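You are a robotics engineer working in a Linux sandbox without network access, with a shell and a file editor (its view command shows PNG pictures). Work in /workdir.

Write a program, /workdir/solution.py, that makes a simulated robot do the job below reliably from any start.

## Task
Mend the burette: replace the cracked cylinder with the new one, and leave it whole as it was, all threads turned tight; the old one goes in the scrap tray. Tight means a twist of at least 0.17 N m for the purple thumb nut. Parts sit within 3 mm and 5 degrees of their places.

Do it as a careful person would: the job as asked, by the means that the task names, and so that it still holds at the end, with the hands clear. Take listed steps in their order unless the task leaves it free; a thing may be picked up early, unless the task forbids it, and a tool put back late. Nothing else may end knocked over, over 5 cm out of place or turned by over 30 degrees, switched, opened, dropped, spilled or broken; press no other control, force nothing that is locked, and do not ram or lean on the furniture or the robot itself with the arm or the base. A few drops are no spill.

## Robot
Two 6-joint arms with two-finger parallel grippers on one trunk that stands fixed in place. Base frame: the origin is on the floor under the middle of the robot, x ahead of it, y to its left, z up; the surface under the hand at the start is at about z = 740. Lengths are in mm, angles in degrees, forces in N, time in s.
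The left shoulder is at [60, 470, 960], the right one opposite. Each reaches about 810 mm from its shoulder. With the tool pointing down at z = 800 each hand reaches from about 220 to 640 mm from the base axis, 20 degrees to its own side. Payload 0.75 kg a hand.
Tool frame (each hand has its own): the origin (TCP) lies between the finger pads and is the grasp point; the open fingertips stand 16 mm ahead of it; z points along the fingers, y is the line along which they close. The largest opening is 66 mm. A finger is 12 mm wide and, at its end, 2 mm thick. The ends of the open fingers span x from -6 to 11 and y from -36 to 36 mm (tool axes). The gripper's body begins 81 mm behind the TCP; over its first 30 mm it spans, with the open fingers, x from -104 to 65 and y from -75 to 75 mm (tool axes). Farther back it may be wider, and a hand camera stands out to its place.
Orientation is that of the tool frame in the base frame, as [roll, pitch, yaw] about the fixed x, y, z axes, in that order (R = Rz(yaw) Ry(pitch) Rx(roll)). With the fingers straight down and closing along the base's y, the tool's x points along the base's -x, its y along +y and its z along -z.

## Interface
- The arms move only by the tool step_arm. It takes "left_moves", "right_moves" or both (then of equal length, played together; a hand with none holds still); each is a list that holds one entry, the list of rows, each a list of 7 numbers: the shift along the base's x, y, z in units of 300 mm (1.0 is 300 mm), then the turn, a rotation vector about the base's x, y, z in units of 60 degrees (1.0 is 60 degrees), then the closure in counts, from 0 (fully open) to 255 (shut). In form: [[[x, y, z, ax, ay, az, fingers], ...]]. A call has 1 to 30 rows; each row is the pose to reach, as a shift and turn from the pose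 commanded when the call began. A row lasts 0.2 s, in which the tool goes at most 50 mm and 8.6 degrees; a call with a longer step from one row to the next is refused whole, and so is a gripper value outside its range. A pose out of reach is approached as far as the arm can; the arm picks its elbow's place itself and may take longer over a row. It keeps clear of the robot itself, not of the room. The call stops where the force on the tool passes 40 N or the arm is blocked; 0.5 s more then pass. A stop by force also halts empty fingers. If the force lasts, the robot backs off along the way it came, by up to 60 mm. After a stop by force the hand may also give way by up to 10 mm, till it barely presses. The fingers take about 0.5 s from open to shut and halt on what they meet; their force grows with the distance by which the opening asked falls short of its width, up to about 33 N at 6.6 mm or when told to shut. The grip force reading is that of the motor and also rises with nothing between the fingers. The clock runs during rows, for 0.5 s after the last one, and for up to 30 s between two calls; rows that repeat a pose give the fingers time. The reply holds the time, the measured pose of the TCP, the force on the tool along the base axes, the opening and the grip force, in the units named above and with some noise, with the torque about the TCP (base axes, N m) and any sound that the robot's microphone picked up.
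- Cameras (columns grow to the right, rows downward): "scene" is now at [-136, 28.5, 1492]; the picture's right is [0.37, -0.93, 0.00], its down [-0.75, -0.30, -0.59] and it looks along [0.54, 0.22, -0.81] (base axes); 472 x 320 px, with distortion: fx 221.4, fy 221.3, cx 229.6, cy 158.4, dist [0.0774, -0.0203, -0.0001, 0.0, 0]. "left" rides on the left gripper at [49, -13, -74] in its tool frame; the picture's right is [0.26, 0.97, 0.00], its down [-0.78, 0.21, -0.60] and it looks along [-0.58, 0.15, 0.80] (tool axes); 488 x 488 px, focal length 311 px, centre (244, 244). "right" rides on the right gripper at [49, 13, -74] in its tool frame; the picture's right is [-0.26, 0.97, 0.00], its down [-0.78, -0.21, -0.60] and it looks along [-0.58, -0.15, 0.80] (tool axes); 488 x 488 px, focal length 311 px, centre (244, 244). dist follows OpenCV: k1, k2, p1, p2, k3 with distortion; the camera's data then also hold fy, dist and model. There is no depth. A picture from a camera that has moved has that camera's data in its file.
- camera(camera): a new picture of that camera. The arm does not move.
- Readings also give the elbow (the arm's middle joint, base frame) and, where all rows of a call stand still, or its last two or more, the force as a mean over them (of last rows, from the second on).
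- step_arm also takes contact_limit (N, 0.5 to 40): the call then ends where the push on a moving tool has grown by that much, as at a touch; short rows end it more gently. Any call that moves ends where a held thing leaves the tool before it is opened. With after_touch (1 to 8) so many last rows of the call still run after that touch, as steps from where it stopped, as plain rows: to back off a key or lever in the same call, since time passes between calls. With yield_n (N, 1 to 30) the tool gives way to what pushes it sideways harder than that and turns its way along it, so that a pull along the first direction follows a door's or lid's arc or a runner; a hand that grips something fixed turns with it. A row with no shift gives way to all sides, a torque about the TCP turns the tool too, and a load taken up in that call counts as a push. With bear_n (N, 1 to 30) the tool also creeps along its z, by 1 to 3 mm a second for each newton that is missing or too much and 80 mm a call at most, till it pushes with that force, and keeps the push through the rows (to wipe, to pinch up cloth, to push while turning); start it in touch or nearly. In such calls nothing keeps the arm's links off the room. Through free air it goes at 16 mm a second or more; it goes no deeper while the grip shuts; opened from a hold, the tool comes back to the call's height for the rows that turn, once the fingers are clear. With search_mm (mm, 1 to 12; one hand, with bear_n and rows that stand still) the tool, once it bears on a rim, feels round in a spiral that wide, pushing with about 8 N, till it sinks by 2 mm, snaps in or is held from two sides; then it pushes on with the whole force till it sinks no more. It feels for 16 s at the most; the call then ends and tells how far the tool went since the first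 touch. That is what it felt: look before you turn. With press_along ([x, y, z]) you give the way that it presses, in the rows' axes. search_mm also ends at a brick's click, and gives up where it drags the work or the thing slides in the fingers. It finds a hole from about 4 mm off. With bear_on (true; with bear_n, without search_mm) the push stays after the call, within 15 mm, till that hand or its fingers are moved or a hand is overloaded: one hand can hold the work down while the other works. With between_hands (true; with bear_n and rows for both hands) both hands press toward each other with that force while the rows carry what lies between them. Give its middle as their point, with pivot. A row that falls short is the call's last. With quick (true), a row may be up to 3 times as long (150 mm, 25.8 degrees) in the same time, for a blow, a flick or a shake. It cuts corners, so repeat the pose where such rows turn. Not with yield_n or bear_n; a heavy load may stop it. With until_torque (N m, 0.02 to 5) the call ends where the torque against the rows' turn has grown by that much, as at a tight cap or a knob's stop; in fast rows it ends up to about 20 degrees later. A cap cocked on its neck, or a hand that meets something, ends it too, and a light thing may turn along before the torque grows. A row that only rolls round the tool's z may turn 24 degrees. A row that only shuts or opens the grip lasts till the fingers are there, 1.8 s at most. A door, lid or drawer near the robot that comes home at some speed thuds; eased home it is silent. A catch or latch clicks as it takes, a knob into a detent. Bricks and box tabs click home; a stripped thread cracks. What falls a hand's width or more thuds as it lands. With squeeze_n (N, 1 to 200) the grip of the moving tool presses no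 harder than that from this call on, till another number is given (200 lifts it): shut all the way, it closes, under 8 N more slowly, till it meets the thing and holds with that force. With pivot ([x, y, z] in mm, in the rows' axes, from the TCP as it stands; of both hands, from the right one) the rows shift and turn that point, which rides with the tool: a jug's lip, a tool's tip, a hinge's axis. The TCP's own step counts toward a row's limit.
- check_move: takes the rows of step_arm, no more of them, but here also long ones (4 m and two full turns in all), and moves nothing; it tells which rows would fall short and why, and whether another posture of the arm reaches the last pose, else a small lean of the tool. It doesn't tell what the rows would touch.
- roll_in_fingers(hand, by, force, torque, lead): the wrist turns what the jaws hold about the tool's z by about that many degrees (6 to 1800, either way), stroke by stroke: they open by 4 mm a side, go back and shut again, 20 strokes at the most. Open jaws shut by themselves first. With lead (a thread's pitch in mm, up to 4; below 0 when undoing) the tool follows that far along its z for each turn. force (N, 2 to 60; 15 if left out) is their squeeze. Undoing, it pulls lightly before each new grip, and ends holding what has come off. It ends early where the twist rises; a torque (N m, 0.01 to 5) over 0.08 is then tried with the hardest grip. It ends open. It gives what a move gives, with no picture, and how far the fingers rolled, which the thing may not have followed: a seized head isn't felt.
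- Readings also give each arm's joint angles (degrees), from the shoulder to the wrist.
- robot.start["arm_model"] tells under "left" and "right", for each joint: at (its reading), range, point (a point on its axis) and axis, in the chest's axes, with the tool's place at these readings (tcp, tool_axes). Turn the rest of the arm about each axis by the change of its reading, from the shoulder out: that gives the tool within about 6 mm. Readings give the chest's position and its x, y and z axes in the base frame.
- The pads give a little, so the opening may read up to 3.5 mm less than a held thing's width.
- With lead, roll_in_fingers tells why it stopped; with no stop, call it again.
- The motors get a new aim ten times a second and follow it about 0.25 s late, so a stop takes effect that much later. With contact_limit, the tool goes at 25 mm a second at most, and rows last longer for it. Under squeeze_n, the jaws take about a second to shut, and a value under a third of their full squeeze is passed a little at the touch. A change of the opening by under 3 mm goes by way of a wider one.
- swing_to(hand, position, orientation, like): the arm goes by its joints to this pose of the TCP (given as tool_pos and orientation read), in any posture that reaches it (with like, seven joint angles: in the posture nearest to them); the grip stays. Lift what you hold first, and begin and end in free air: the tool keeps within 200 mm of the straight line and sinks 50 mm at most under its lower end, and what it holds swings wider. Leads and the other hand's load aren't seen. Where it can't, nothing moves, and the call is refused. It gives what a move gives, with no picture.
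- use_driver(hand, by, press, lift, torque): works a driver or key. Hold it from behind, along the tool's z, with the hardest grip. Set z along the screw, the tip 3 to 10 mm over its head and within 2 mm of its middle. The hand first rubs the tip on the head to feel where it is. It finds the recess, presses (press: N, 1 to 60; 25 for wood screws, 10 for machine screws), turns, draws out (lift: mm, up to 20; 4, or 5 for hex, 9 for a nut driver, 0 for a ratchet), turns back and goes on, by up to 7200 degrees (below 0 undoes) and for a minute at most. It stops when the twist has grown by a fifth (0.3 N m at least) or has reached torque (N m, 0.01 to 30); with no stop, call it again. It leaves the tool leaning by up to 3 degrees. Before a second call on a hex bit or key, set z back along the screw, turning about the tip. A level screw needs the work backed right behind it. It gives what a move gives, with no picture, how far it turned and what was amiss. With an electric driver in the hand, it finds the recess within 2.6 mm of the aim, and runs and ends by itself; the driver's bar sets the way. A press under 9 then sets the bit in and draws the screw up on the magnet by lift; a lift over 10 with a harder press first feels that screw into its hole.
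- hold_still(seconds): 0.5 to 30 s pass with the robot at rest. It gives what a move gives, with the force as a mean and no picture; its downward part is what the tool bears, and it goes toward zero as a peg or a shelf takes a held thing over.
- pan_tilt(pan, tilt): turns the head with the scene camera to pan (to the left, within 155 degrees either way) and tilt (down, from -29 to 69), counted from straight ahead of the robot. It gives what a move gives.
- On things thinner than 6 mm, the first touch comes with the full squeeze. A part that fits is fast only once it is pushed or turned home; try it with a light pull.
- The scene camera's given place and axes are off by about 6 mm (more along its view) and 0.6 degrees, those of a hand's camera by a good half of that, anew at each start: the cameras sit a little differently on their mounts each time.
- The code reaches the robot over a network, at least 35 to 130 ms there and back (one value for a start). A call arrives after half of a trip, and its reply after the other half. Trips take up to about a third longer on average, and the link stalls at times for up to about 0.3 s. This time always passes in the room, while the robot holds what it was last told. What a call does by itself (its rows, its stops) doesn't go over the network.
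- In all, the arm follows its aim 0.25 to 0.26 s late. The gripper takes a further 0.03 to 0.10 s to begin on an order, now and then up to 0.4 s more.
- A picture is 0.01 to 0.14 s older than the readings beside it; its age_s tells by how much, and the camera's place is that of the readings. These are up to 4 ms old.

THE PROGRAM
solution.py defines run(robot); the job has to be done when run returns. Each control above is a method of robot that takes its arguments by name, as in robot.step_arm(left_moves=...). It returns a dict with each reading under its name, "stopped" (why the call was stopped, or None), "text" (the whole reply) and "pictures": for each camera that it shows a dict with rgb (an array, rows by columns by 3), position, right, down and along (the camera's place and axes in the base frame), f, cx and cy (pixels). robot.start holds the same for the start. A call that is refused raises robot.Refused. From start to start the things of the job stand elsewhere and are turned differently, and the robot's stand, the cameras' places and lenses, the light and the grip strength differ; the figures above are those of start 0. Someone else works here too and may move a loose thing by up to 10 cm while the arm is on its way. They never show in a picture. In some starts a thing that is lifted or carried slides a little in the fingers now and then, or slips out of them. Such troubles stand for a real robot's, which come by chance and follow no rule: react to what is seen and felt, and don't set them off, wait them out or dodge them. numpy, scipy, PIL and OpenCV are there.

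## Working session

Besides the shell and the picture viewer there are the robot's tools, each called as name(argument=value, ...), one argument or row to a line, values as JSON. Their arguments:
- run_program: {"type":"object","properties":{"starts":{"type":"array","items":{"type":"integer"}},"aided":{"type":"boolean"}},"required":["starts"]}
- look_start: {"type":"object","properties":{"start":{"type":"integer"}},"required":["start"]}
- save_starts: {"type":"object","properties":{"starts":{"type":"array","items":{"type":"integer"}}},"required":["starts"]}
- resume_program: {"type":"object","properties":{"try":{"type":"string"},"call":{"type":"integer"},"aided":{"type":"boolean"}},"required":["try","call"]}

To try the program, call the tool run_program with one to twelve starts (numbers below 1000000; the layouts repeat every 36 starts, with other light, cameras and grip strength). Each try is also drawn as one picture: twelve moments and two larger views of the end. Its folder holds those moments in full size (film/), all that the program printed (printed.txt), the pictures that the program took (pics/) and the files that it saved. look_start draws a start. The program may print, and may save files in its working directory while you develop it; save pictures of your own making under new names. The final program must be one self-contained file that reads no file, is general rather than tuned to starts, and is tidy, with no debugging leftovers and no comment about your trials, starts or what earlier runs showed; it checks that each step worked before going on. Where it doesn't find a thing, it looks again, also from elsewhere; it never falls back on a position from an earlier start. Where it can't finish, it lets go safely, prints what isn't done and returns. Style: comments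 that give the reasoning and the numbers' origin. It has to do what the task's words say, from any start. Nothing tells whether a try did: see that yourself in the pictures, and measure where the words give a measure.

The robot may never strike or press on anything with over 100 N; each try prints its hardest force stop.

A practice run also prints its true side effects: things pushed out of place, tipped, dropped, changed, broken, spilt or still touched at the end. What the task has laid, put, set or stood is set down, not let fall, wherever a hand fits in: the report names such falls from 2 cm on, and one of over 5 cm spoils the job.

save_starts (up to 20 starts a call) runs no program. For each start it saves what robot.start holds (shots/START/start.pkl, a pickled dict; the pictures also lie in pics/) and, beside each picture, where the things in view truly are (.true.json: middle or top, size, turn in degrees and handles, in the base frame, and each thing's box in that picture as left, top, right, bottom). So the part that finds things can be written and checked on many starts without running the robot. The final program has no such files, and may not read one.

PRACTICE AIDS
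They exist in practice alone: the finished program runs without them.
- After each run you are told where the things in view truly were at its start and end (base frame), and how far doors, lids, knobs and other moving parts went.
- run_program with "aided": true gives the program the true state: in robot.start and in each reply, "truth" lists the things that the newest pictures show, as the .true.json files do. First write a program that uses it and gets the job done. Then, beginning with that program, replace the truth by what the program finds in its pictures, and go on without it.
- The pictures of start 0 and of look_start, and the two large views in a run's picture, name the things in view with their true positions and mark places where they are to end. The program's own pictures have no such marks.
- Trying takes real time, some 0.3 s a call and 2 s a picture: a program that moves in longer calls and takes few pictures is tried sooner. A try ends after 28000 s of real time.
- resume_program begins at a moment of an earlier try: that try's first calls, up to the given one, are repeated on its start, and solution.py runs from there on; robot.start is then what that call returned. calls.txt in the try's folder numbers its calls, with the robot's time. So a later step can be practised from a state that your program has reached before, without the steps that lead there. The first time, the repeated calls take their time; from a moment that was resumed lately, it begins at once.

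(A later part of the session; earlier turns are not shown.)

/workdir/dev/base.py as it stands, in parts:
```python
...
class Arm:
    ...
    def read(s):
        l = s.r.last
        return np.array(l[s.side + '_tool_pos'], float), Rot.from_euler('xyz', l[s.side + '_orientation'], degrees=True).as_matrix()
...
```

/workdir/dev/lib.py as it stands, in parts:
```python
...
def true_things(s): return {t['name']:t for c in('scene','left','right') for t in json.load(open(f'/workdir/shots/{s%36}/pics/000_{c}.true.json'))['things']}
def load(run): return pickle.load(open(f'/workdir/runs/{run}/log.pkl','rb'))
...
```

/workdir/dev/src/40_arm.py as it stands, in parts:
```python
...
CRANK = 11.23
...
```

```bash
cd /workdir && cat dev/e6.py; echo ------; cat dev/e8.py; echo ------; cat dev/e9.py; echo ------; cat dev/e10.py
```

```text
def run(robot):
    readings = dict(robot.start)
    L, R = Arm(robot, readings, 'left'), Arm(robot, readings, 'right')
    c = [t for t in robot.start['truth'] if t['name'] == 'valve head'][0]['centre']
    B = shift(c[0], c[1], TABLE)
    R.move(shift(300, -330, 1040) @ DOWN)
    L.move(B @ shift(-90, 150, 200) @ DOWN)
    L.calibrate_camera()
    nuts = [(NUT_SHAPE, B @ shift(0, y, SEAT + 15)) for y in (44, -44)]
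    bodies = [(BASE_SHAPE, B), (HEAD_SHAPE, B @ shift(z=SEAT))]
    tube = [([rod(15, 0, 60, None)], B @ shift(z=DECK))]
    for yaw, z in ((0, 220), (-60, 170), (60, 170)):
        L.move(B @ turn('z', yaw) @ shift(-30, 0, z) @ DOWN); L.locate(L.look(), bodies + nuts, tube)
    def at(z, yaw=0, y=44): return B @ shift(0, y, z) @ turn('z', yaw) @ DOWN
    def state(tag):
        note(tag, 'tool', to_six(inv(B) @ L.tool @ DOWN)[:3], 'tilt', L.tool[:2, 2] * 57.3, 'q6', L.joints[5], L.backward(L.aim)[5], 'gap', L.gap, readings['left_grasp_force'], readings['left_wrist_force'], readings['left_ft_torque'])
    def see():
        v = L.look(); L.locate(v, bodies + nuts[1:], tube + nuts[:1])
        six, _, share, n = v.fit(nuts[:1], nuts[0][1], np.diag(np.array([.3, .3, 5, 1, 1, .01]) ** 2), bodies, 25)
        nuts[0] = (NUT_SHAPE, nuts[0][1] @ from_six(six))
        note('nut', to_six(inv(B) @ nuts[0][1]), share, n, truth('nut'))
    L.settle(at(145)); see()
    L.grip(36)
    L.settle(at(123)); see()
    for k in range(16):
        goal = at(122.5 + .8 * k)
        L.wind_back(-160, 34, goal); state('back')
        z = L.tool[2, 3]
        L.stroke(160, 17 if k == 0 else 20, 5); state('stroke'); see()
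        if L.tool[2, 3] - z > 4.2: break
    L.move(shift(z=20) @ L.tool); state('up'); L.look()
------
def run(robot):
    readings = dict(robot.start)
    L, R = Arm(robot, readings, 'left'), Arm(robot, readings, 'right')
    c = [t for t in robot.start['truth'] if t['name'] == 'valve head'][0]['centre']
    B = shift(c[0], c[1], TABLE)
    R.move(shift(300, -330, 1040) @ DOWN)
    L.move(B @ shift(-90, 150, 200) @ DOWN)
    L.calibrate_camera()
    nuts = [(NUT_SHAPE, B @ shift(0, y, SEAT + 15)) for y in (44, -44)]
    bodies = [(BASE_SHAPE, B), (HEAD_SHAPE, B @ shift(z=SEAT))]
    tube = [([rod(15, 0, 60, None)], B @ shift(z=DECK))]
    for yaw, z in ((0, 220), (-60, 170), (60, 170)):
        L.move(B @ turn('z', yaw) @ shift(-30, 0, z) @ DOWN); L.locate(L.look(), bodies + nuts, tube)
    def at(z, yaw=0, y=44): return B @ shift(0, y, z) @ turn('z', yaw) @ DOWN
    def state(tag):
        note(tag, 'tool', to_six(inv(B) @ L.tool @ DOWN)[:3], 'tilt', L.tool[:2, 2] * 57.3, 'q6', L.joints[5], L.backward(L.aim)[5], 'gap', L.gap, readings['left_grasp_force'], readings['left_wrist_force'], readings['left_ft_torque'])
    def see():
        v = L.look(); L.locate(v, bodies + nuts[1:], tube + nuts[:1])
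        six, _, share, n = v.fit(nuts[:1], nuts[0][1], np.diag(np.array([.3, .3, 5, 1, 1, .01]) ** 2), bodies, 25)
        nuts[0] = (NUT_SHAPE, nuts[0][1] @ from_six(six))
        note('nut', to_six(inv(B) @ nuts[0][1]), share, n, truth('nut'))
    L.settle(at(145)); see()
    L.grip(36)
    L.settle(at(123)); see()
    for k in range(16):
        goal = at(122.5 + .8 * k)
        L.wind_back(-160, 34, goal); state('back')
        z = L.tool[2, 3]
        L.stroke(160, 17 if k == 0 else 20, 5); state('stroke'); see()
        if L.tool[2, 3] - z > 4.2: break
    L.move(shift(z=20) @ L.tool); state('up'); L.look()
    def P(x, y, z, yaw=0): return B @ shift(x, y, z) @ turn('z', yaw) @ DOWN
    def tour(fixed, others, z=165):
        for yaw in (-75, 0, 75):
            L.move(B @ turn('z', yaw) @ shift(-45, 0, z) @ DOWN); L.locate(L.look(), fixed, others)
        L.move(B @ shift(-110, 0, z - 50) @ turn('y', -15) @ DOWN); L.locate(L.look(), fixed, others)
        L.move(P(-45, 0, z))
    L.move(P(-40, 160, 155), P(-40, 160, 40)); L.look()
    L.move(P(-40, 160, 17), speed=5, free=False); state('down'); L.grip(40); L.look(); L.move(P(-40, 160, 60)); L.look(); note(truth('nut'))
    L.move(P(-40, 160, 170)); L.grip(66)
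    nuts.pop(0)
    tour(bodies + nuts, tube)
    L.move(at(145, 0, -44)); L.grip(36); see(); L.settle(at(123, 0, -44)); see()
    for k in range(12):
        L.wind_back(-160, 34, at(122.5 + .9 * k, 0, -44)); state('back')
        z = L.tool[2, 3]
        L.stroke(160, 17 if k == 0 else 20, 4); state('stroke')
        if L.tool[2, 3] - z > 3.2: break
    L.move(shift(z=25) @ L.tool); state('up'); L.look()
    L.move(P(40, 160, 155), P(40, 160, 40))
    L.move(P(40, 160, 17), speed=5, free=False); state('down'); L.grip(40); L.move(P(40, 160, 170)); L.grip(66)
    tour(bodies, tube)
    # head
    L.move(P(0, 0, 150, -90)); L.grip(56); L.locate(L.look(), bodies, tube)
    L.settle(P(0, 0, 106, -90)); L.look(); L.grip(28); state('head'); L.look()
    L.move(P(0, 0, 150, -90), speed=5, free=False); state('up'); L.look(); note(truth('head'), truth('cracked'))
    L.move(P(-130, 100, 160, -90), P(-130, 100, 40, -90)); L.look()
    L.move(P(-130, 100, 14, -90), speed=5, free=False); state('down'); L.grip(60); L.move(P(-130, 100, 90, -90)); L.look(); note(truth('head'))
    L.move(P(-130, 100, 170, -90)); L.grip(66)
    tour(bodies[:1], tube)
    L.move(P(0, 0, 130, -90)); L.grip(50); L.locate(L.look(), bodies[:1], tube)
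    L.settle(P(0, 0, 84, -90)); L.look(); L.grip(26); state('tube'); L.look()
    for z in (94, 104, 114, 124, 134, 144, 190):
        L.move(P(0, 0, z, -90), speed=5, free=False); state('up')
    L.look(); note(truth('cracked'))
    L.move(P(-130, -60, 190, -90), P(-130, -60, 75, -90)); L.look()
    L.move(P(-130, -60, 52, -90), speed=5, free=False); state('down'); L.grip(60); L.move(P(-130, -60, 110, -90)); L.look(); note(truth('cracked'))
    L.move(P(-130, -60, 170, -90)); L.grip(66)
    tour(bodies[:1], [])
REPLAY = ('013_start0', 46)
------
def run(robot):
    readings = dict(robot.start)
    L, R = Arm(robot, readings, 'left'), Arm(robot, readings, 'right')
    c = [t for t in robot.start['truth'] if t['name'] == 'valve head'][0]['centre']
    B = shift(c[0], c[1], TABLE)
    R.move(shift(300, -330, 1040) @ DOWN)
    L.move(B @ shift(-90, 150, 200) @ DOWN)
    L.calibrate_camera()
    nuts = [(NUT_SHAPE, B @ shift(0, y, SEAT + 15)) for y in (44, -44)]
    bodies = [(BASE_SHAPE, B), (HEAD_SHAPE, B @ shift(z=SEAT))]
    tube = [([rod(15, 0, 60, None)], B @ shift(z=DECK))]
    for yaw, z in ((0, 220), (-60, 170), (60, 170)):
        L.move(B @ turn('z', yaw) @ shift(-30, 0, z) @ DOWN); L.locate(L.look(), bodies + nuts, tube)
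    def at(z, yaw=0, y=44): return B @ shift(0, y, z) @ turn('z', yaw) @ DOWN
    def state(tag):
        note(tag, 'tool', to_six(inv(B) @ L.tool @ DOWN)[:3], 'tilt', L.tool[:2, 2] * 57.3, 'q6', L.joints[5], L.backward(L.aim)[5], 'gap', L.gap, readings['left_grasp_force'], readings['left_wrist_force'], readings['left_ft_torque'])
    def see():
        v = L.look(); L.locate(v, bodies + nuts[1:], tube + nuts[:1])
        six, _, share, n = v.fit(nuts[:1], nuts[0][1], np.diag(np.array([.3, .3, 5, 1, 1, .01]) ** 2), bodies, 25)
        nuts[0] = (NUT_SHAPE, nuts[0][1] @ from_six(six))
        note('nut', to_six(inv(B) @ nuts[0][1]), share, n, truth('nut'))
    L.settle(at(145)); see()
    L.grip(36)
    L.settle(at(123)); see()
    for k in range(16):
        goal = at(122.5 + .8 * k)
        L.wind_back(-160, 34, goal); state('back')
        z = L.tool[2, 3]
        L.stroke(160, 17 if k == 0 else 20, 5); state('stroke'); see()
        if L.tool[2, 3] - z > 4.2: break
    L.move(shift(z=20) @ L.tool); state('up'); L.look()
    def P(x, y, z, yaw=0): return B @ shift(x, y, z) @ turn('z', yaw) @ DOWN
    def tour(fixed, others, z=165):
        for yaw in (-75, 0, 75):
            L.move(B @ turn('z', yaw) @ shift(-45, 0, z) @ DOWN); L.locate(L.look(), fixed, others)
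        L.move(B @ shift(-110, 0, z - 50) @ turn('y', -15) @ DOWN); L.locate(L.look(), fixed, others)
        L.move(P(-45, 0, z))
    L.move(P(-40, 160, 155), P(-40, 160, 40)); L.look()
    L.move(P(-40, 160, 17), speed=5, free=False); state('down'); L.grip(40); L.look(); L.move(P(-40, 160, 60)); L.look(); note(truth('nut'))
    L.move(P(-40, 160, 170)); L.grip(66)
    nuts.pop(0)
    tour(bodies + nuts, tube)
    L.move(at(145, 0, -44)); L.grip(36); see(); L.settle(at(123, 0, -44)); see()
    for k in range(12):
        L.wind_back(-160, 34, at(122.5 + .9 * k, 0, -44)); state('back')
        z = L.tool[2, 3]
        L.stroke(160, 17 if k == 0 else 20, 4); state('stroke')
        if L.tool[2, 3] - z > 3.2: break
    L.move(shift(z=25) @ L.tool); state('up'); L.look()
    L.move(P(40, 160, 155), P(40, 160, 40))
    L.move(P(40, 160, 17), speed=5, free=False); state('down'); L.grip(40); L.move(P(40, 160, 170)); L.grip(66)
    tour(bodies, tube)
    # head
    L.move(P(0, 0, 150, -90)); L.grip(56); L.locate(L.look(), bodies, tube)
    L.settle(P(0, 0, 106, -90)); L.look(); L.grip(28); state('head'); L.look()
    L.move(P(0, 0, 150, -90), speed=5, free=False); state('up'); L.look(); note(truth('head'), truth('cracked'))
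    L.move(P(-130, 100, 160, -90), P(-130, 100, 40, -90)); L.look()
    L.move(P(-130, 100, 14, -90), speed=5, free=False); state('down'); L.grip(60); L.move(P(-130, 100, 90, -90)); L.look(); note(truth('head'))
    L.move(P(-130, 100, 170, -90)); L.grip(66)
    tour(bodies[:1], tube)
    L.move(P(0, 0, 130, -90)); L.grip(50); L.locate(L.look(), bodies[:1], tube)
    L.settle(P(0, 0, 84, -90)); L.look(); L.grip(26); state('tube'); L.look()
    for z in (94, 104, 114, 124, 134, 144, 190):
        L.move(P(0, 0, z, -90), speed=5, free=False); state('up')
    L.look(); note(truth('cracked'))
    L.move(P(-130, -60, 190, -90), P(-130, -60, 75, -90)); L.look()
    L.move(P(-130, -60, 52, -90), speed=5, free=False); state('down'); L.grip(60); L.move(P(-130, -60, 110, -90)); L.look(); note(truth('cracked'))
    L.move(P(-130, -60, 170, -90)); L.grip(66)
    tour(bodies[:1], [])
    # ---- reassembly
    base = bodies[:1]
    C = shift(361, 49, TABLE)
    for yaw in (-30, 10, 50, 90, 130):
        L.move(C @ turn('z', yaw) @ shift(-35, 0, 125) @ DOWN); L.look()
    def fit(shape, frame, spread, others=(), reach=25):
        v = L.look(); six, cov, share, n = v.fit([(shape, frame)], frame, np.diag(np.array(spread) ** 2), others, reach)
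        note('fit', v.number, six, share, n, np.sqrt(np.diag(cov))); return frame @ from_six(six)
    def inhand(shape, held, fixed, others=()):
        v = L.look(); L.locate(v, fixed, [*others, (shape, L.tool @ held)])
        anchor = L.tool @ shift(z=10)
        six, cov, share, n = v.fit([(shape, L.tool @ held)], anchor, np.diag(np.array([2, .4, 1.5, .6, 3, .6]) ** 2), [*fixed, *others], 15)
        held = shift(z=10) @ from_six(six) @ shift(z=-10) @ held
        note('inhand', v.number, six, share, n, np.sqrt(np.diag(cov)), 'at', to_six(inv(B) @ L.tool @ held)); return held
    def put(shape, held, place, entry, fixed, others, name):
        L.move(shift(z=entry + 8) @ place @ inv(held)); held = inhand(shape, held, fixed, others)
        L.settle(shift(z=entry + 2.5) @ place @ inv(held)); held = inhand(shape, held, fixed, others)
        L.settle(shift(z=entry + 2.5) @ place @ inv(held))
        for z in (entry - 5, -2):
            L.move(shift(z=z) @ place @ inv(held), speed=3, free=False); state('put'); note('part', to_six(inv(place) @ L.tool @ held), z, truth(name)); held = inhand(shape, held, fixed, others); note(truth(name))
        return held
    L.move(C @ shift(z=100) @ turn('z', -40) @ DOWN); C = fit(TUBE_SHAPE, C, [4, 4, 1.5, .5, .5, .01])
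    L.grip(50); L.settle(pose(C[:3, 3]) @ shift(z=56) @ turn('z', -40) @ DOWN, 1); C = fit(TUBE_SHAPE, C, [4, 4, 1.5, .5, .5, .01])
    L.grip(24); held = inv(L.tool) @ C @ turn('z', 50); held = inhand(TUBE_SHAPE, held, base)
    L.move(shift(z=130) @ L.tool, B @ shift(z=130) @ inv(held))
    put(TUBE_SHAPE, held, B @ shift(z=DECK), 26, base, [], 'new')
    L.grip(45); L.move(P(0, 0, 160, -90)); L.look(); note(truth('new'))
    tube = [(TUBE_SHAPE, B @ shift(z=DECK))]
    H = shift(322, 267, TABLE)
    L.grip(60); L.move(H @ shift(z=160) @ turn('z', -90) @ DOWN, H @ shift(z=70) @ turn('z', -90) @ DOWN); H = fit(HEAD_SHAPE, H, [4, 4, 1.5, .5, .5, 3])
    L.settle(H @ shift(z=19) @ turn('z', -90) @ DOWN, 1); H = fit(HEAD_SHAPE, H, [4, 4, 1.5, .5, .5, 3])
    L.grip(28); held = inv(L.tool) @ H; held = inhand(HEAD_SHAPE, held, base)
    L.move(shift(z=135) @ L.tool, B @ shift(z=135) @ inv(held))
    put(HEAD_SHAPE, held, B @ shift(z=SEAT), 27, base, tube, 'head')
    L.grip(52); L.move(P(0, 0, 160, -90)); L.look(); note(truth('head'))
    for N, y in ((shift(414, 327, TABLE), 44), (shift(491, 328, TABLE), -44)):
        L.move(N @ shift(z=160) @ DOWN, N @ shift(z=55) @ DOWN); N = fit(NUT_SHAPE, N, [4, 4, 1.5, .5, .5, .01])
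        L.grip(40); L.settle(pose(N[:3, 3]) @ shift(z=20) @ DOWN, 1); N = fit(NUT_SHAPE, N, [4, 4, 1.5, .5, .5, .01])
        L.grip(21); held = inv(L.tool) @ N; held = inhand(NUT_SHAPE, held, base)
        L.move(shift(z=135) @ L.tool, B @ shift(0, y, 135) @ inv(held))
        held = put(NUT_SHAPE, held, B @ shift(0, y, 108), 7, bodies, tube, 'nut')
        L.stroke(160, 21, -2); state('unwind'); L.look(); note(truth('nut'))
        for k in range(9):
            L.stroke(-160, 22.5, -2); state('stroke'); L.look(); note(truth('nut'))
            if k == 0: L.stroke(-160, 21, 3); state('pull')
            L.wind_back(160, 34, at(max(122.5, 127.5 - .9 * k), 0, y)); state('back')
        L.grip(15)
        for k in range(10):
            a = L.backward(L.aim); L.send([(a - np.eye(6)[5] * 3 * (j + 1), 15) for j in range(6)]); state('tighten')
            if k % 3 == 0: L.look(); note(truth('nut'))
        L.grip(36); L.move(shift(z=45) @ L.tool); L.wind_back(20, 50, L.tool)
REPLAY = ('014_start0', 168)
------
def run(robot):
    readings = dict(robot.start)
    L, R = Arm(robot, readings, 'left'), Arm(robot, readings, 'right')
    c = [t for t in robot.start['truth'] if t['name'] == 'valve head'][0]['centre']
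    B = shift(c[0], c[1], TABLE)
    R.move(shift(300, -330, 1040) @ DOWN)
    L.move(B @ shift(-90, 150, 200) @ DOWN)
    L.calibrate_camera()
    nuts = [(NUT_SHAPE, B @ shift(0, y, SEAT + 15)) for y in (44, -44)]
    bodies = [(BASE_SHAPE, B), (HEAD_SHAPE, B @ shift(z=SEAT))]
    tube = [([rod(15, 0, 60, None)], B @ shift(z=DECK))]
    for yaw, z in ((0, 220), (-60, 170), (60, 170)):
        L.move(B @ turn('z', yaw) @ shift(-30, 0, z) @ DOWN); L.locate(L.look(), bodies + nuts, tube)
    def at(z, yaw=0, y=44): return B @ shift(0, y, z) @ turn('z', yaw) @ DOWN
    def state(tag):
        note(tag, 'tool', to_six(inv(B) @ L.tool @ DOWN)[:3], 'tilt', L.tool[:2, 2] * 57.3, 'q6', L.joints[5], L.backward(L.aim)[5], 'gap', L.gap, readings['left_grasp_force'], readings['left_wrist_force'], readings['left_ft_torque'])
    def see():
        v = L.look(); L.locate(v, bodies + nuts[1:], tube + nuts[:1])
        six, _, share, n = v.fit(nuts[:1], nuts[0][1], np.diag(np.array([.3, .3, 5, 1, 1, .01]) ** 2), bodies, 25)
        nuts[0] = (NUT_SHAPE, nuts[0][1] @ from_six(six))
        note('nut', to_six(inv(B) @ nuts[0][1]), share, n, truth('nut'))
    L.settle(at(145)); see()
    L.grip(36)
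    L.settle(at(123)); see()
    for k in range(16):
        goal = at(122.5 + .8 * k)
        L.wind_back(-160, 34, goal); state('back')
        z = L.tool[2, 3]
        L.stroke(160, 17 if k == 0 else 20, 5); state('stroke'); see()
        if L.tool[2, 3] - z > 4.2: break
    L.move(shift(z=20) @ L.tool); state('up'); L.look()
    def P(x, y, z, yaw=0): return B @ shift(x, y, z) @ turn('z', yaw) @ DOWN
    def tour(fixed, others, z=165):
        for yaw in (-75, 0, 75):
            L.move(B @ turn('z', yaw) @ shift(-45, 0, z) @ DOWN); L.locate(L.look(), fixed, others)
        L.move(B @ shift(-110, 0, z - 50) @ turn('y', -15) @ DOWN); L.locate(L.look(), fixed, others)
        L.move(P(-45, 0, z))
    L.move(P(-40, 160, 155), P(-40, 160, 40)); L.look()
    L.move(P(-40, 160, 17), speed=5, free=False); state('down'); L.grip(40); L.look(); L.move(P(-40, 160, 60)); L.look(); note(truth('nut'))
    L.move(P(-40, 160, 170)); L.grip(66)
    nuts.pop(0)
    tour(bodies + nuts, tube)
    L.move(at(145, 0, -44)); L.grip(36); see(); L.settle(at(123, 0, -44)); see()
    for k in range(12):
        L.wind_back(-160, 34, at(122.5 + .9 * k, 0, -44)); state('back')
        z = L.tool[2, 3]
        L.stroke(160, 17 if k == 0 else 20, 4); state('stroke')
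        if L.tool[2, 3] - z > 3.2: break
    L.move(shift(z=25) @ L.tool); state('up'); L.look()
    L.move(P(40, 160, 155), P(40, 160, 40))
    L.move(P(40, 160, 17), speed=5, free=False); state('down'); L.grip(40); L.move(P(40, 160, 170)); L.grip(66)
    tour(bodies, tube)
    # head
    L.move(P(0, 0, 150, -90)); L.grip(56); L.locate(L.look(), bodies, tube)
    L.settle(P(0, 0, 106, -90)); L.look(); L.grip(28); state('head'); L.look()
    L.move(P(0, 0, 150, -90), speed=5, free=False); state('up'); L.look(); note(truth('head'), truth('cracked'))
    L.move(P(-130, 100, 160, -90), P(-130, 100, 40, -90)); L.look()
    L.move(P(-130, 100, 14, -90), speed=5, free=False); state('down'); L.grip(60); L.move(P(-130, 100, 90, -90)); L.look(); note(truth('head'))
    L.move(P(-130, 100, 170, -90)); L.grip(66)
    tour(bodies[:1], tube)
    L.move(P(0, 0, 130, -90)); L.grip(50); L.locate(L.look(), bodies[:1], tube)
    L.settle(P(0, 0, 84, -90)); L.look(); L.grip(26); state('tube'); L.look()
    for z in (94, 104, 114, 124, 134, 144, 190):
        L.move(P(0, 0, z, -90), speed=5, free=False); state('up')
    L.look(); note(truth('cracked'))
    L.move(P(-130, -60, 190, -90), P(-130, -60, 75, -90)); L.look()
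    L.move(P(-130, -60, 52, -90), speed=5, free=False); state('down'); L.grip(60); L.move(P(-130, -60, 110, -90)); L.look(); note(truth('cracked'))
    L.move(P(-130, -60, 170, -90)); L.grip(66)
    tour(bodies[:1], [])
    # ---- reassembly
    base = bodies[:1]
    C = shift(361, 49, TABLE)
    for yaw in (-30, 10, 50, 90, 130):
        L.move(C @ turn('z', yaw) @ shift(-35, 0, 125) @ DOWN); L.look()
    def fit(shape, frame, spread, others=(), reach=25):
        v = L.look(); six, cov, share, n = v.fit([(shape, frame)], frame, np.diag(np.array(spread) ** 2), others, reach)
        note('fit', v.number, six, share, n, np.sqrt(np.diag(cov))); return frame @ from_six(six)
    def inhand(shape, held, fixed, others=()):
        v = L.look(); L.locate(v, fixed, [*others, (shape, L.tool @ held)])
        anchor = L.tool @ shift(z=10)
        six, cov, share, n = v.fit([(shape, L.tool @ held)], anchor, np.diag(np.array([2, .4, 1.5, .6, 3, .6]) ** 2), [*fixed, *others], 15)
        held = shift(z=10) @ from_six(six) @ shift(z=-10) @ held
        note('inhand', v.number, six, share, n, np.sqrt(np.diag(cov)), 'at', to_six(inv(B) @ L.tool @ held)); return held
    def put(shape, held, place, entry, fixed, others, name):
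        L.move(shift(z=entry + 8) @ place @ inv(held)); held = inhand(shape, held, fixed, others)
        L.settle(shift(z=entry + 2.5) @ place @ inv(held)); held = inhand(shape, held, fixed, others)
        L.settle(shift(z=entry + 2.5) @ place @ inv(held))
        for z in (entry - 5, -2):
            L.move(shift(z=z) @ place @ inv(held), speed=3, free=False); state('put'); note('part', to_six(inv(place) @ L.tool @ held), z, truth(name)); held = inhand(shape, held, fixed, others); note(truth(name))
        return held
    L.move(C @ shift(z=100) @ turn('z', -40) @ DOWN); C = fit(TUBE_SHAPE, C, [4, 4, 1.5, .5, .5, .01])
    L.grip(50); L.settle(pose(C[:3, 3]) @ shift(z=56) @ turn('z', -40) @ DOWN, 1); C = fit(TUBE_SHAPE, C, [4, 4, 1.5, .5, .5, .01])
    L.grip(24); held = inv(L.tool) @ C @ turn('z', 50); held = inhand(TUBE_SHAPE, held, base)
    L.move(shift(z=130) @ L.tool, B @ shift(z=130) @ inv(held))
    put(TUBE_SHAPE, held, B @ shift(z=DECK), 26, base, [], 'new')
    L.grip(45); L.move(P(0, 0, 160, -90)); L.look(); note(truth('new'))
    tube = [(TUBE_SHAPE, B @ shift(z=DECK))]
    H = shift(322, 267, TABLE)
    L.grip(60); L.move(H @ shift(z=160) @ turn('z', -90) @ DOWN, H @ shift(z=70) @ turn('z', -90) @ DOWN); H = fit(HEAD_SHAPE, H, [4, 4, 1.5, .5, .5, 3])
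    L.settle(H @ shift(z=19) @ turn('z', -90) @ DOWN, 1); H = fit(HEAD_SHAPE, H, [4, 4, 1.5, .5, .5, 3])
    L.grip(28); held = inv(L.tool) @ H; held = inhand(HEAD_SHAPE, held, base)
    L.move(shift(z=135) @ L.tool, B @ shift(z=135) @ inv(held))
    put(HEAD_SHAPE, held, B @ shift(z=SEAT), 27, base, tube, 'head')
    L.grip(52); L.move(P(0, 0, 160, -90)); L.look(); note(truth('head'))
    for N, y in ((shift(414, 327, TABLE), 44), (shift(491, 328, TABLE), -44)):
        L.move(N @ shift(z=160) @ DOWN, N @ shift(z=55) @ DOWN); N = fit(NUT_SHAPE, N, [4, 4, 1.5, .5, .5, .01])
        L.grip(40); L.settle(pose(N[:3, 3]) @ shift(z=20) @ DOWN, 1); N = fit(NUT_SHAPE, N, [4, 4, 1.5, .5, .5, .01])
        L.grip(21); held = inv(L.tool) @ N; held = inhand(NUT_SHAPE, held, base)
        L.move(shift(z=135) @ L.tool, B @ shift(0, y, 135) @ inv(held))
        held = put(NUT_SHAPE, held, B @ shift(0, y, 108), 7, bodies, tube, 'nut')
        L.stroke(160, 21, -2); state('unwind'); L.look(); note(truth('nut'))
        for k in range(7):
            L.stroke(-160, 22.5, -2); state('stroke'); L.look(); note(truth('nut'))
            if k == 0: L.stroke(-160, 21, 3); state('pull')
            L.wind_back(160, 34, at(max(122.5, 127.5 - .9 * k), 0, y)); state('back')
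        L.settle(at(122, bearing(-L.tool[:, 0]), y)); L.grip(10); state('grip')
        for k in range(26):
            a = L.backward(L.aim); stop = L.send([(a - np.eye(6)[5] * 5 * min(j + 1, 2), 10) for j in range(5)]); state('tighten')
            note({k: v for k, v in readings.items() if 'mean' in k})
            if k % 3 == 0: L.look(); note(truth('nut')[0])
            if stop or norm(L.tool[:2, 3] - at(0, 0, y)[:2, 3]) > 4: break
        L.look(); note(truth('nut')[0])
        return
REPLAY = ('015_start0', 266)
```

View /workdir/start0/pics/000_scene.png

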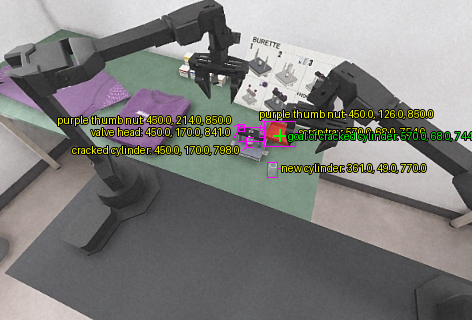

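```bash
cd /workdir && cat dev/show.py dev/zoom.py; cat shots/0/pics/000_scene.true.json | python3 -c "
import json,sys
d=json.load(sys.stdin)
for t in d['things']: print(t)
"; nproc; free -g
```

```text
# show.py run cols scale n n n ...
import sys; exec(open('/workdir/dev/lib.py').read())
r,cols,sc,*ns=sys.argv[1:]; S=load(r); T=[]
for n in ns:
    view,v=getview(r,int(n),S); T.append(render(view,v and v['drawn'],float(sc)))
sheet(T,int(cols))
# zoom.py run cols scale half x,y,z n n n : crops about a world point
import sys; exec(open('/workdir/dev/lib.py').read())
r,cols,sc,h,*ns=sys.argv[1:]; S=load(r); T=[]; sc=float(sc); h=int(h)
for n in ns:
    if ',' in n: p=np.array([float(x) for x in n.split(',')]); continue
    over=n.endswith('o'); view,v=getview(r,int(n.strip('o')),S); u=view.project(p) if len(p)==3 else p
    im=render(view,v and v['drawn'] if over else None,sc); T.append(cv2.getRectSubPix(im,(int(2*h*sc),)*2,tuple(np.round(u*sc)+.5)))
sheet(T,int(cols))
{'name': 'new cylinder', 'centre': [361.0, 49.0, 770.0], 'size': [30.0, 30.0, 60.0], 'yaw': -40.0, 'tilt': 0, 'foot_top_z': [740.0, 800.0], 'box': [267, 162, 277, 177]}
{'name': 'valve head', 'centre': [450.0, 170.0, 841.0], 'size': [112.0, 36.0, 27.0], 'yaw': -90.0, 'tilt': 0, 'foot_top_z': [828.0, 855.0], 'box': [237, 127, 265, 141]}
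{'name': 'purple thumb nut', 'centre': [450.0, 214.0, 850.0], 'size': [25.0, 25.0, 15.0], 'yaw': -90.0, 'tilt': 0, 'foot_top_z': [843.0, 858.0], 'box': [238, 124, 244, 131]}
{'name': 'purple thumb nut', 'centre': [450.0, 126.0, 850.0], 'size': [25.0, 25.0, 15.0], 'yaw': -90.0, 'tilt': 0, 'foot_top_z': [843.0, 858.0], 'box': [259, 130, 265, 137]}
{'name': 'cracked cylinder', 'centre': [450.0, 170.0, 798.0], 'size': [30.0, 30.0, 60.0], 'yaw': -90.0, 'tilt': 0, 'foot_top_z': [768.0, 828.0], 'box': [246, 138, 253, 147]}
{'name': 'scrap', 'top': [570.0, 68.0, 744.0], 'size': [104.0, 94.0], 'yaw': 89.0}
{'name': 'scrap tray', 'centre': [570.0, 68.0, 754.0], 'size': [110.0, 100.0, 28.0], 'yaw': 89.0, 'tilt': 0, 'foot_top_z': [740.0, 768.0], 'box': [264, 121, 295, 146]}
2
               total        used        free      shared  buff/cache   available
Mem:               3           0           3           0           0           3
Swap:              0           0           0
```

```bash
cd /workdir && cat > dev/an18.py <<'E'
exec(open('/workdir/dev/lib.py').read())
seen=set()
for s in range(36):
    t=true_things(s); B=np.array(t['valve head']['centre'][:2])
    def d(p): return '%d/%d'%(norm(np.array(p[:2])-(60,470)),norm(np.array(p[:2])-(60,-470)))
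    c=t['new cylinder']; tr=t['scrap tray']; l=t.get('burette leaflet')
    oth=[(k[:8],*np.round(np.array(v['centre'][:2])-B).astype(int).tolist()) for k,v in t.items() if 'centre' in v and k not in('new cylinder','scrap tray','burette leaflet','valve head','purple thumb nut','cracked cylinder') and norm(v['centre'][:2]-B)<400]
    print(s,B,d(B),'cyl',c['centre'][:2]-B,int(c['yaw']),d(c['centre']),'tray',tr['centre'][:2]-B,int(tr['yaw']),d(tr['centre']),'leaf',l and (l['centre'][:2]-B),l and int(l['yaw']+90),oth)
E
python3 dev/an18.py; grep -v '^.*follow' runs/016_start0/dbg.txt | tail -60 | cut -c1-230 | grep -v '{}' | tail -42
```

```text
0 [450. 170.] 492/749 cyl [ -89. -121.] -40 517/599 tray [ 120. -102.] 89 649/741 leaf None None []
1 [450.  20.] 595/626 cyl [ -88. -116.] -20 641/480 tray [  80. -197.] 166 799/553 leaf None None []
2 [500. 170.] 532/776 cyl [ -31. -251.] -156 686/564 tray [ -66. -150.] 158 585/616 leaf None None []
3 [450. 120.] 524/707 cyl [-75.  59.] 80 428/721 tray [ -61. -152.] -129 600/547 leaf [269. -41.] -9 []
4 [450.  20.] 595/626 cyl [-105.   85.] -72 463/641 tray [ -59. -145.] 136 680/478 leaf [212. -15.] -6 []
5 [450. 120.] 524/707 cyl [  16. -193.] 120 678/567 tray [-100. -180.] -90 604/502 leaf None None []
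6 [450. 170.] 492/749 cyl [130. -79.] -65 643/764 tray [ -58. -145.] 60 555/596 leaf None None []
7 [450. 120.] 524/707 cyl [ 155. -177.] 4 758/683 tray [ -67. -139.] 158 586/554 leaf None None []
8 [450. 170.] 492/749 cyl [ 37. 104.] 83 469/857 tray [ -25. -183.] 12 605/584 leaf None None []
9 [450. -80.] 674/551 cyl [107. -66.] 6 791/593 tray [-100. -180.] -90 785/358 leaf None None []
10 [450. 120.] 524/707 cyl [ 116. -220.] -141 762/626 tray [ -41. -185.] -75 638/534 leaf [226.  35.] 5 []
11 [500. 120.] 562/736 cyl [97. 34.] 170 623/823 tray [  96. -233.] 84 791/644 leaf None None []
12 [500. 170.] 532/776 cyl [  58. -157.] 91 675/693 tray [-100. -180.] -90 588/572 leaf None None []
13 [450. 170.] 492/749 cyl [-15. 122.] 89 415/849 tray [-100. -180.] -90 560/543 leaf None None []
14 [450. 170.] 492/749 cyl [ 74. -37.] 24 573/760 tray [-100. -180.] -90 560/543 leaf None None []
15 [450.  70.] 558/666 cyl [  86. -168.] -139 741/604 tray [ -73. -125.] -43 613/522 leaf None None []
16 [450.  70.] 558/666 cyl [ -19. -118.] 137 637/561 tray [  79. -182.] -97 747/590 leaf [299.  21.] -8 []
17 [450. 120.] 524/707 cyl [ -74. -236.] 159 665/474 tray [ -83. -112.] 65 554/568 leaf None None []
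18 [500. 170.] 532/776 cyl [-175.   60.] 43 357/748 tray [ -53. -135.] 143 582/636 leaf [214. -54.] 10 []
19 [450.  20.] 595/626 cyl [  28. -254.] 153 818/480 tray [  30. -154.] 71 735/537 leaf None None []
20 [450. 120.] 524/707 cyl [  -7. -209.] -92 677/540 tray [-100. -180.] -90 604/502 leaf [171.  86.] -1 []
21 [450. 170.] 492/749 cyl [ 93. 134.] 32 510/912 tray [  78. -223.] -109 701/626 leaf None None []
22 [450. 120.] 524/707 cyl [ 107. -104.] 44 673/695 tray [-100. -180.] -90 604/502 leaf None None []
23 [450. 170.] 492/749 cyl [ 121. -197.] 114 712/676 tray [  11. -190.] -116 633/602 leaf None None []
24 [450. 120.] 524/707 cyl [   3. -236.] 58 705/528 tray [-100. -180.] -90 604/502 leaf [274. -30.] 8 []
25 [450.  20.] 595/626 cyl [ 109. -156.] 12 785/600 tray [-100. -180.] -90 693/424 leaf None None []
26 [450.  20.] 595/626 cyl [-50. 122.] 99 472/700 tray [ -58. -133.] 160 670/487 leaf None None []
27 [500. 170.] 532/776 cyl [ -54. -157.] 139 598/618 tray [  81. -235.] 176 746/659 leaf None None []
28 [450. 170.] 492/749 cyl [  88. -173.] 117 672/668 tray [ -60. -159.] 90 565/583 leaf [281. -28.] -6 []
29 [450. 220.] 463/792 cyl [  65. -122.] -30 587/727 tray [ -33. -186.] -2 563/617 leaf None None []
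30 [450. 170.] 492/749 cyl [-96. -49.] -40 456/660 tray [-100. -180.] -90 560/543 leaf None None []
31 [450. 120.] 524/707 cyl [  39. -254.] 93 740/544 tray [ -35. -154.] 94 616/562 leaf None None []
32 [500. 120.] 562/736 cyl [ 58. 115.] 141 550/863 tray [-100. -180.] -90 629/532 leaf None None []
33 [450.  20.] 595/626 cyl [  50. -205.] 85 789/524 tray [ -67. -149.] 76 680/469 leaf None None []
34 [450. 120.] 524/707 cyl [  71. -221.] -19 733/590 tray [ -46. -163.] 32 617/548 leaf [253. -63.] 6 []
35 [450.  20.] 595/626 cyl [-134.  -75.] -67 584/487 tray [-100. -180.] -90 693/424 leaf [225.   6.] 21 []
250 499s stroke tool [ -1.36  43.82 125.78] tilt [-0.25  0.12] q6 -159.18 -160.0 gap 23.9 7.1 [-4.1, 2.1, 6.7] [0.25, 0.09, 0.02]
251 499s [([450.0, 214.0, 855.0], -55.0, 0), ([491.0, 328.0, 747.0], -148.0, 0)]
252 504s back tool [  1.57  42.49 127.71] tilt [ 0.34 -0.25] q6 160.08 159.99 gap 33.8 0.1 [7.5, -4.5, 0.9] [0.13, 0.2, 0.01]
253 508s stroke tool [ -0.69  43.74 122.67] tilt [-0.33  0.06] q6 -159.78 -160.0 gap 23.9 6.1 [-2.0, 1.3, 3.9] [0.28, 0.22, 0.05]
254 508s [([450.0, 214.0, 854.0], 5.0, 0), ([491.0, 328.0, 747.0], -148.0, 0)]
255 513s back tool [  0.16  43.76 126.02] tilt [0.03 0.01] q6 159.99 159.97 gap 33.8 0.0 [-1.3, 0.3, -1.5] [-0.11, -0.13, 0.0]
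256 517s stroke tool [ -0.82  43.74 123.46] tilt [-0.24  0.13] q6 -159.29 -160.0 gap 24.4 9.2 [-0.6, 0.3, 6.2] [0.23, 0.22, 0.02]
257 517s [([450.0, 214.0, 853.0], 52.0, 0), ([491.0, 328.0, 747.0], -148.0, 0)]
258 522s back tool [  0.77  43.79 126.98] tilt [ 0.29 -0.17] q6 160.04 159.98 gap 34.3 0.0 [5.2, -2.6, 0.5] [0.14, 0.19, 0.03]
259 526s stroke tool [ -0.5   43.88 124.14] tilt [ 0.09 -0.15] q6 -158.94 -160.0 gap 23.9 5.0 [-2.3, 0.5, 4.8] [0.1, 0.23, 0.09]
260 526s [([450.0, 214.0, 852.0], 96.0, 0), ([491.0, 328.0, 747.0], -148.0, 0)]
261 531s back tool [  0.49  43.98 124.31] tilt [0.04 0.02] q6 159.87 159.97 gap 33.8 0.1 [-0.7, 0.9, -2.3] [-0.21, -0.15, 0.03]
262 535s stroke tool [ -0.57  44.07 121.58] tilt [-0.05 -0.  ] q6 -159.41 -160.0 gap 24.2 9.5 [-5.8, 3.8, 2.4] [0.2, 0.02, 0.0]
263 535s [([450.0, 214.0, 851.0], 143.0, 0), ([491.0, 328.0, 747.0], -148.0, 0)]
264 540s back tool [ -0.08  43.47 122.6 ] tilt [-0.05 -0.04] q6 159.99 159.99 gap 34.3 0.0 [3.8, -3.2, -1.4] [0.07, 0.11, 0.05]
265 544s stroke tool [ -0.65  43.88 119.87] tilt [-0.08 -0.01] q6 -158.9 -160.0 gap 23.9 5.1 [-1.1, 0.3, 4.0] [0.11, 0.08, 0.04]
266 544s [([450.0, 214.0, 850.0], -175.0, 0), ([491.0, 328.0, 747.0], -148.0, 0)]
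267 558s back tool [  1.01  43.4  122.4 ] tilt [0.18 0.  ] q6 159.96 159.99 gap 33.8 0.1 [3.7, -2.7, -0.6] [0.12, 0.2, -0.02]
270 562s grip tool [ -0.66  42.77 121.82] tilt [-0.05 -0.17] q6 159.81 159.9 gap 23.9 32.9 [5.1, -4.2, 0.0] [-0.02, 0.18, -0.02]
271 564s tighten tool [ -0.87  42.66 121.81] tilt [-0.06 -0.12] q6 150.48 149.9 gap 23.9 33.2 [2.6, -3.3, -0.1] [-0.05, 0.17, 0.1]
271 564s {'left_mean force': [2.83, -3.06, 0.09], 'right_mean force': [0.07, 0.05, 0.06]}
272 564s ([450.0, 214.0, 850.0], 176.0, 0)
273 566s tighten tool [ -1.08  42.56 121.8 ] tilt [-0.08 -0.1 ] q6 140.43 139.9 gap 23.9 32.4 [6.8, -6.4, 1.2] [0.29, 0.36, 0.15]
273 566s {'left_mean force': [2.27, -3.24, -0.22], 'right_mean force': [-0.01, 0.04, 0.17]}
274 568s tighten tool [ -1.48  42.44 121.79] tilt [-0.19 -0.08] q6 130.44 129.9 gap 23.9 32.8 [3.3, -4.2, -1.0] [0.29, 0.22, 0.17]
274 568s {'left_mean force': [-1.22, -1.88, -0.37], 'right_mean force': [0.28, 0.0, 0.26]}
275 569s tighten tool [ -1.69  42.34 121.88] tilt [-0.14 -0.04] q6 121.04 119.9 gap 23.9 33.4 [-5.4, 1.9, -0.8] [-0.18, -0.41, 0.27]
275 569s {'left_mean force': [-5.27, 1.46, -0.03], 'right_mean force': [0.16, 0.21, 0.15]}
276 569s ([450.0, 214.0, 850.0], 147.0, 0)
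277 571s tighten tool [ -1.88  42.23 121.79] tilt [-0.19 -0.08] q6 111.01 109.9 gap 23.9 32.4 [-1.6, -0.7, 0.1] [0.09, -0.15, 0.3]
277 571s {'left_mean force': [-0.98, -1.93, 0.17], 'right_mean force': [0.12, 0.37, 0.03]}
278 572s tighten tool [ -2.27  41.62 122.01] tilt [-0.34 -0.19] q6 100.76 99.9 gap 23.4 33.4 [-2.5, -1.5, 0.1] [0.16, -0.11, 0.14]
278 572s {'left_mean force': [-3.71, -0.75, -0.01], 'right_mean force': [-0.14, -0.12, -0.15]}
279 574s tighten tool [ -2.29  42.02 122.09] tilt [-0.3  -0.08] q6 91.32 89.9 gap 23.1 33.3 [-8.6, 4.7, 0.3] [-0.23, -0.33, 0.35]
279 574s {'left_mean force': [-8.72, 3.79, -0.19], 'right_mean force': [0.1, -0.28, -0.13]}
280 574s ([450.0, 214.0, 850.0], 136.0, 0)
281 576s tighten tool [ -2.76  41.81 122.  ] tilt [-0.47 -0.19] q6 81.2 79.9 gap 23.4 32.8 [-2.1, -1.5, 1.9] [0.1, -0.13, 0.34]
281 576s {'left_mean force': [-1.86, -2.05, 1.14], 'right_mean force': [-0.12, 0.06, 0.1]}
282 578s tighten tool [ -4.36  41.16 121.88] tilt [-0.8 -0.2] q6 71.59 69.9 gap 23.1 32.7 [-4.9, -0.9, 2.3] [0.0, -0.16, 0.37]
282 578s {'left_mean force': [-4.12, -0.96, 2.14], 'right_mean force': [-0.03, -0.09, 0.34]}
283 578s ([450.0, 214.0, 850.0], 129.0, 0)
283 578s real 54.57 cpu 9.96 pics 89
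```

```bash
cd /workdir && cat > dev/an19.py <<'E'
exec(open('/workdir/dev/lib.py').read())
rows=[]
for r in sorted(glob.glob('runs/017*')):
    S=load(r[5:])
    for n,k,o in S['log']:
        for s in('left','right'):
            if n=='step_arm' and s+'_moves' in k: rows.append((o[s+'_joint angles'][3]-CRANK,norm(o[s+'_wrist_force']),o['stopped'] is not None))
rows=np.array(rows)
for lo,hi in((0,15),(15,22),(22,30),(30,45),(45,70),(70,180)):
    m=(rows[:,0]>=lo)&(rows[:,0]<hi)
    if m.any(): print(lo,hi,m.sum(),rows[m,1].mean().round(1),rows[m,1].max().round(1),rows[m,2].sum())
E
python3 dev/an19.py; grep -h "locate\|mount" runs/017_start{1,10,27}/dbg.txt | cut -c1-120; ls runs/006_start1; head -c 1500 runs/006_start1/printed.txt
```

```text
15 22 2 4.7 5.5 0.0
22 30 22 11.1 23.9 0.0
30 45 4 6.4 12.7 0.0
45 70 31 6.4 17.7 0.0
70 180 54 3.9 10.2 0.0
9 15s mount left [-2.9   1.78 -0.31  0.08  0.13  0.14] 0.9 [ 45.65 -15.57 -74.75]
10 15s locate left pic 4 [-8.02  4.19  0.3  -3.55 -0.58 -0.95] share 0.99 114 sd [3.35 1.87 1.24 0.45 0.88 0.2 ]
12 19s locate left pic 5 [-1.25 -2.23  1.04 -0.77 -0.25  0.04] share 0.90 223 sd [0.85 0.9  0.53 0.32 0.31 0.1 ]
14 23s locate left pic 6 [-1.33 -0.9   0.02 -0.05 -0.02 -0.  ] share 0.97 113 sd [0.83 0.7  1.09 0.21 0.24 0.14]
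16 27s locate left pic 7 [-0.25 -0.35  0.48 -0.14  0.09  0.02] share 0.91 126 sd [0.88 1.09 1.4  0.21 0.25 0.16]
9 13s mount left [ 1.06  1.91 -0.27  0.22  0.1   0.4 ] 0.9 [ 48.06 -12.39 -75.13]
10 13s locate left pic 4 [-0.21 -3.57 -1.66  2.02  0.18  2.9 ] share 0.74 122 sd [3.05 1.85 1.14 0.44 0.8  0.19]
12 16s locate left pic 5 [ 3.43 -4.23  1.1  -0.96 -0.03  0.05] share 0.95 159 sd [0.93 0.88 0.52 0.31 0.32 0.11]
14 20s locate left pic 6 [-1.94  0.18 -0.53 -0.07  0.03  0.05] share 0.99 87 sd [1.12 0.98 1.33 0.26 0.27 0.15]
16 25s locate left pic 7 [-0.27 -0.95  0.09 -0.17 -0.06 -0.02] share 0.94 148 sd [0.85 1.24 1.49 0.23 0.26 0.17]
9 14s mount left [-0.18 -0.66 -0.1  -0.21  0.48  0.28] 0.85 [ 49.44 -14.3  -73.26]
10 14s locate left pic 4 [-0.55  3.12  0.51  1.33  2.27 -0.1 ] share 0.83 135 sd [2.83 1.59 1.07 0.38 0.74 0.19]
12 18s locate left pic 5 [ 0.28 -1.2  -0.26 -0.12 -0.02 -0.12] share 0.94 133 sd [0.89 0.87 0.52 0.31 0.32 0.13]
14 22s locate left pic 6 [-1.16  0.24  0.26 -0.07  0.07  0.04] share 0.99 87 sd [1.14 1.04 1.39 0.27 0.27 0.15]
16 27s locate left pic 7 [-0.44 -0.73 -0.36 -0.1  -0.09 -0.06] share 0.89 144 sd [0.85 1.29 1.44 0.24 0.25 0.17]
22 36s mount right [ 3.08 -0.53  0.66  0.16 -0.46 -0.1 ] 0.87 [ 47.71  15.46 -73.65]
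23 36s locate right pic 10 [-2.64  2.09  2.46  1.68 -0.53 -1.34] share 0.91 222 sd [1.24 1.43 0.89 0.33 0.36 0.19]
25 39s locate right pic 11 [-0.68 -1.56  0.78  0.16 -0.2  -0.11] share 0.89 124 sd [1.05 1.24 1.39 0.21 0.25 0.18]
calls.txt
dbg.txt
film
film.png
log.pkl
pics
printed.txt
solution.py
```

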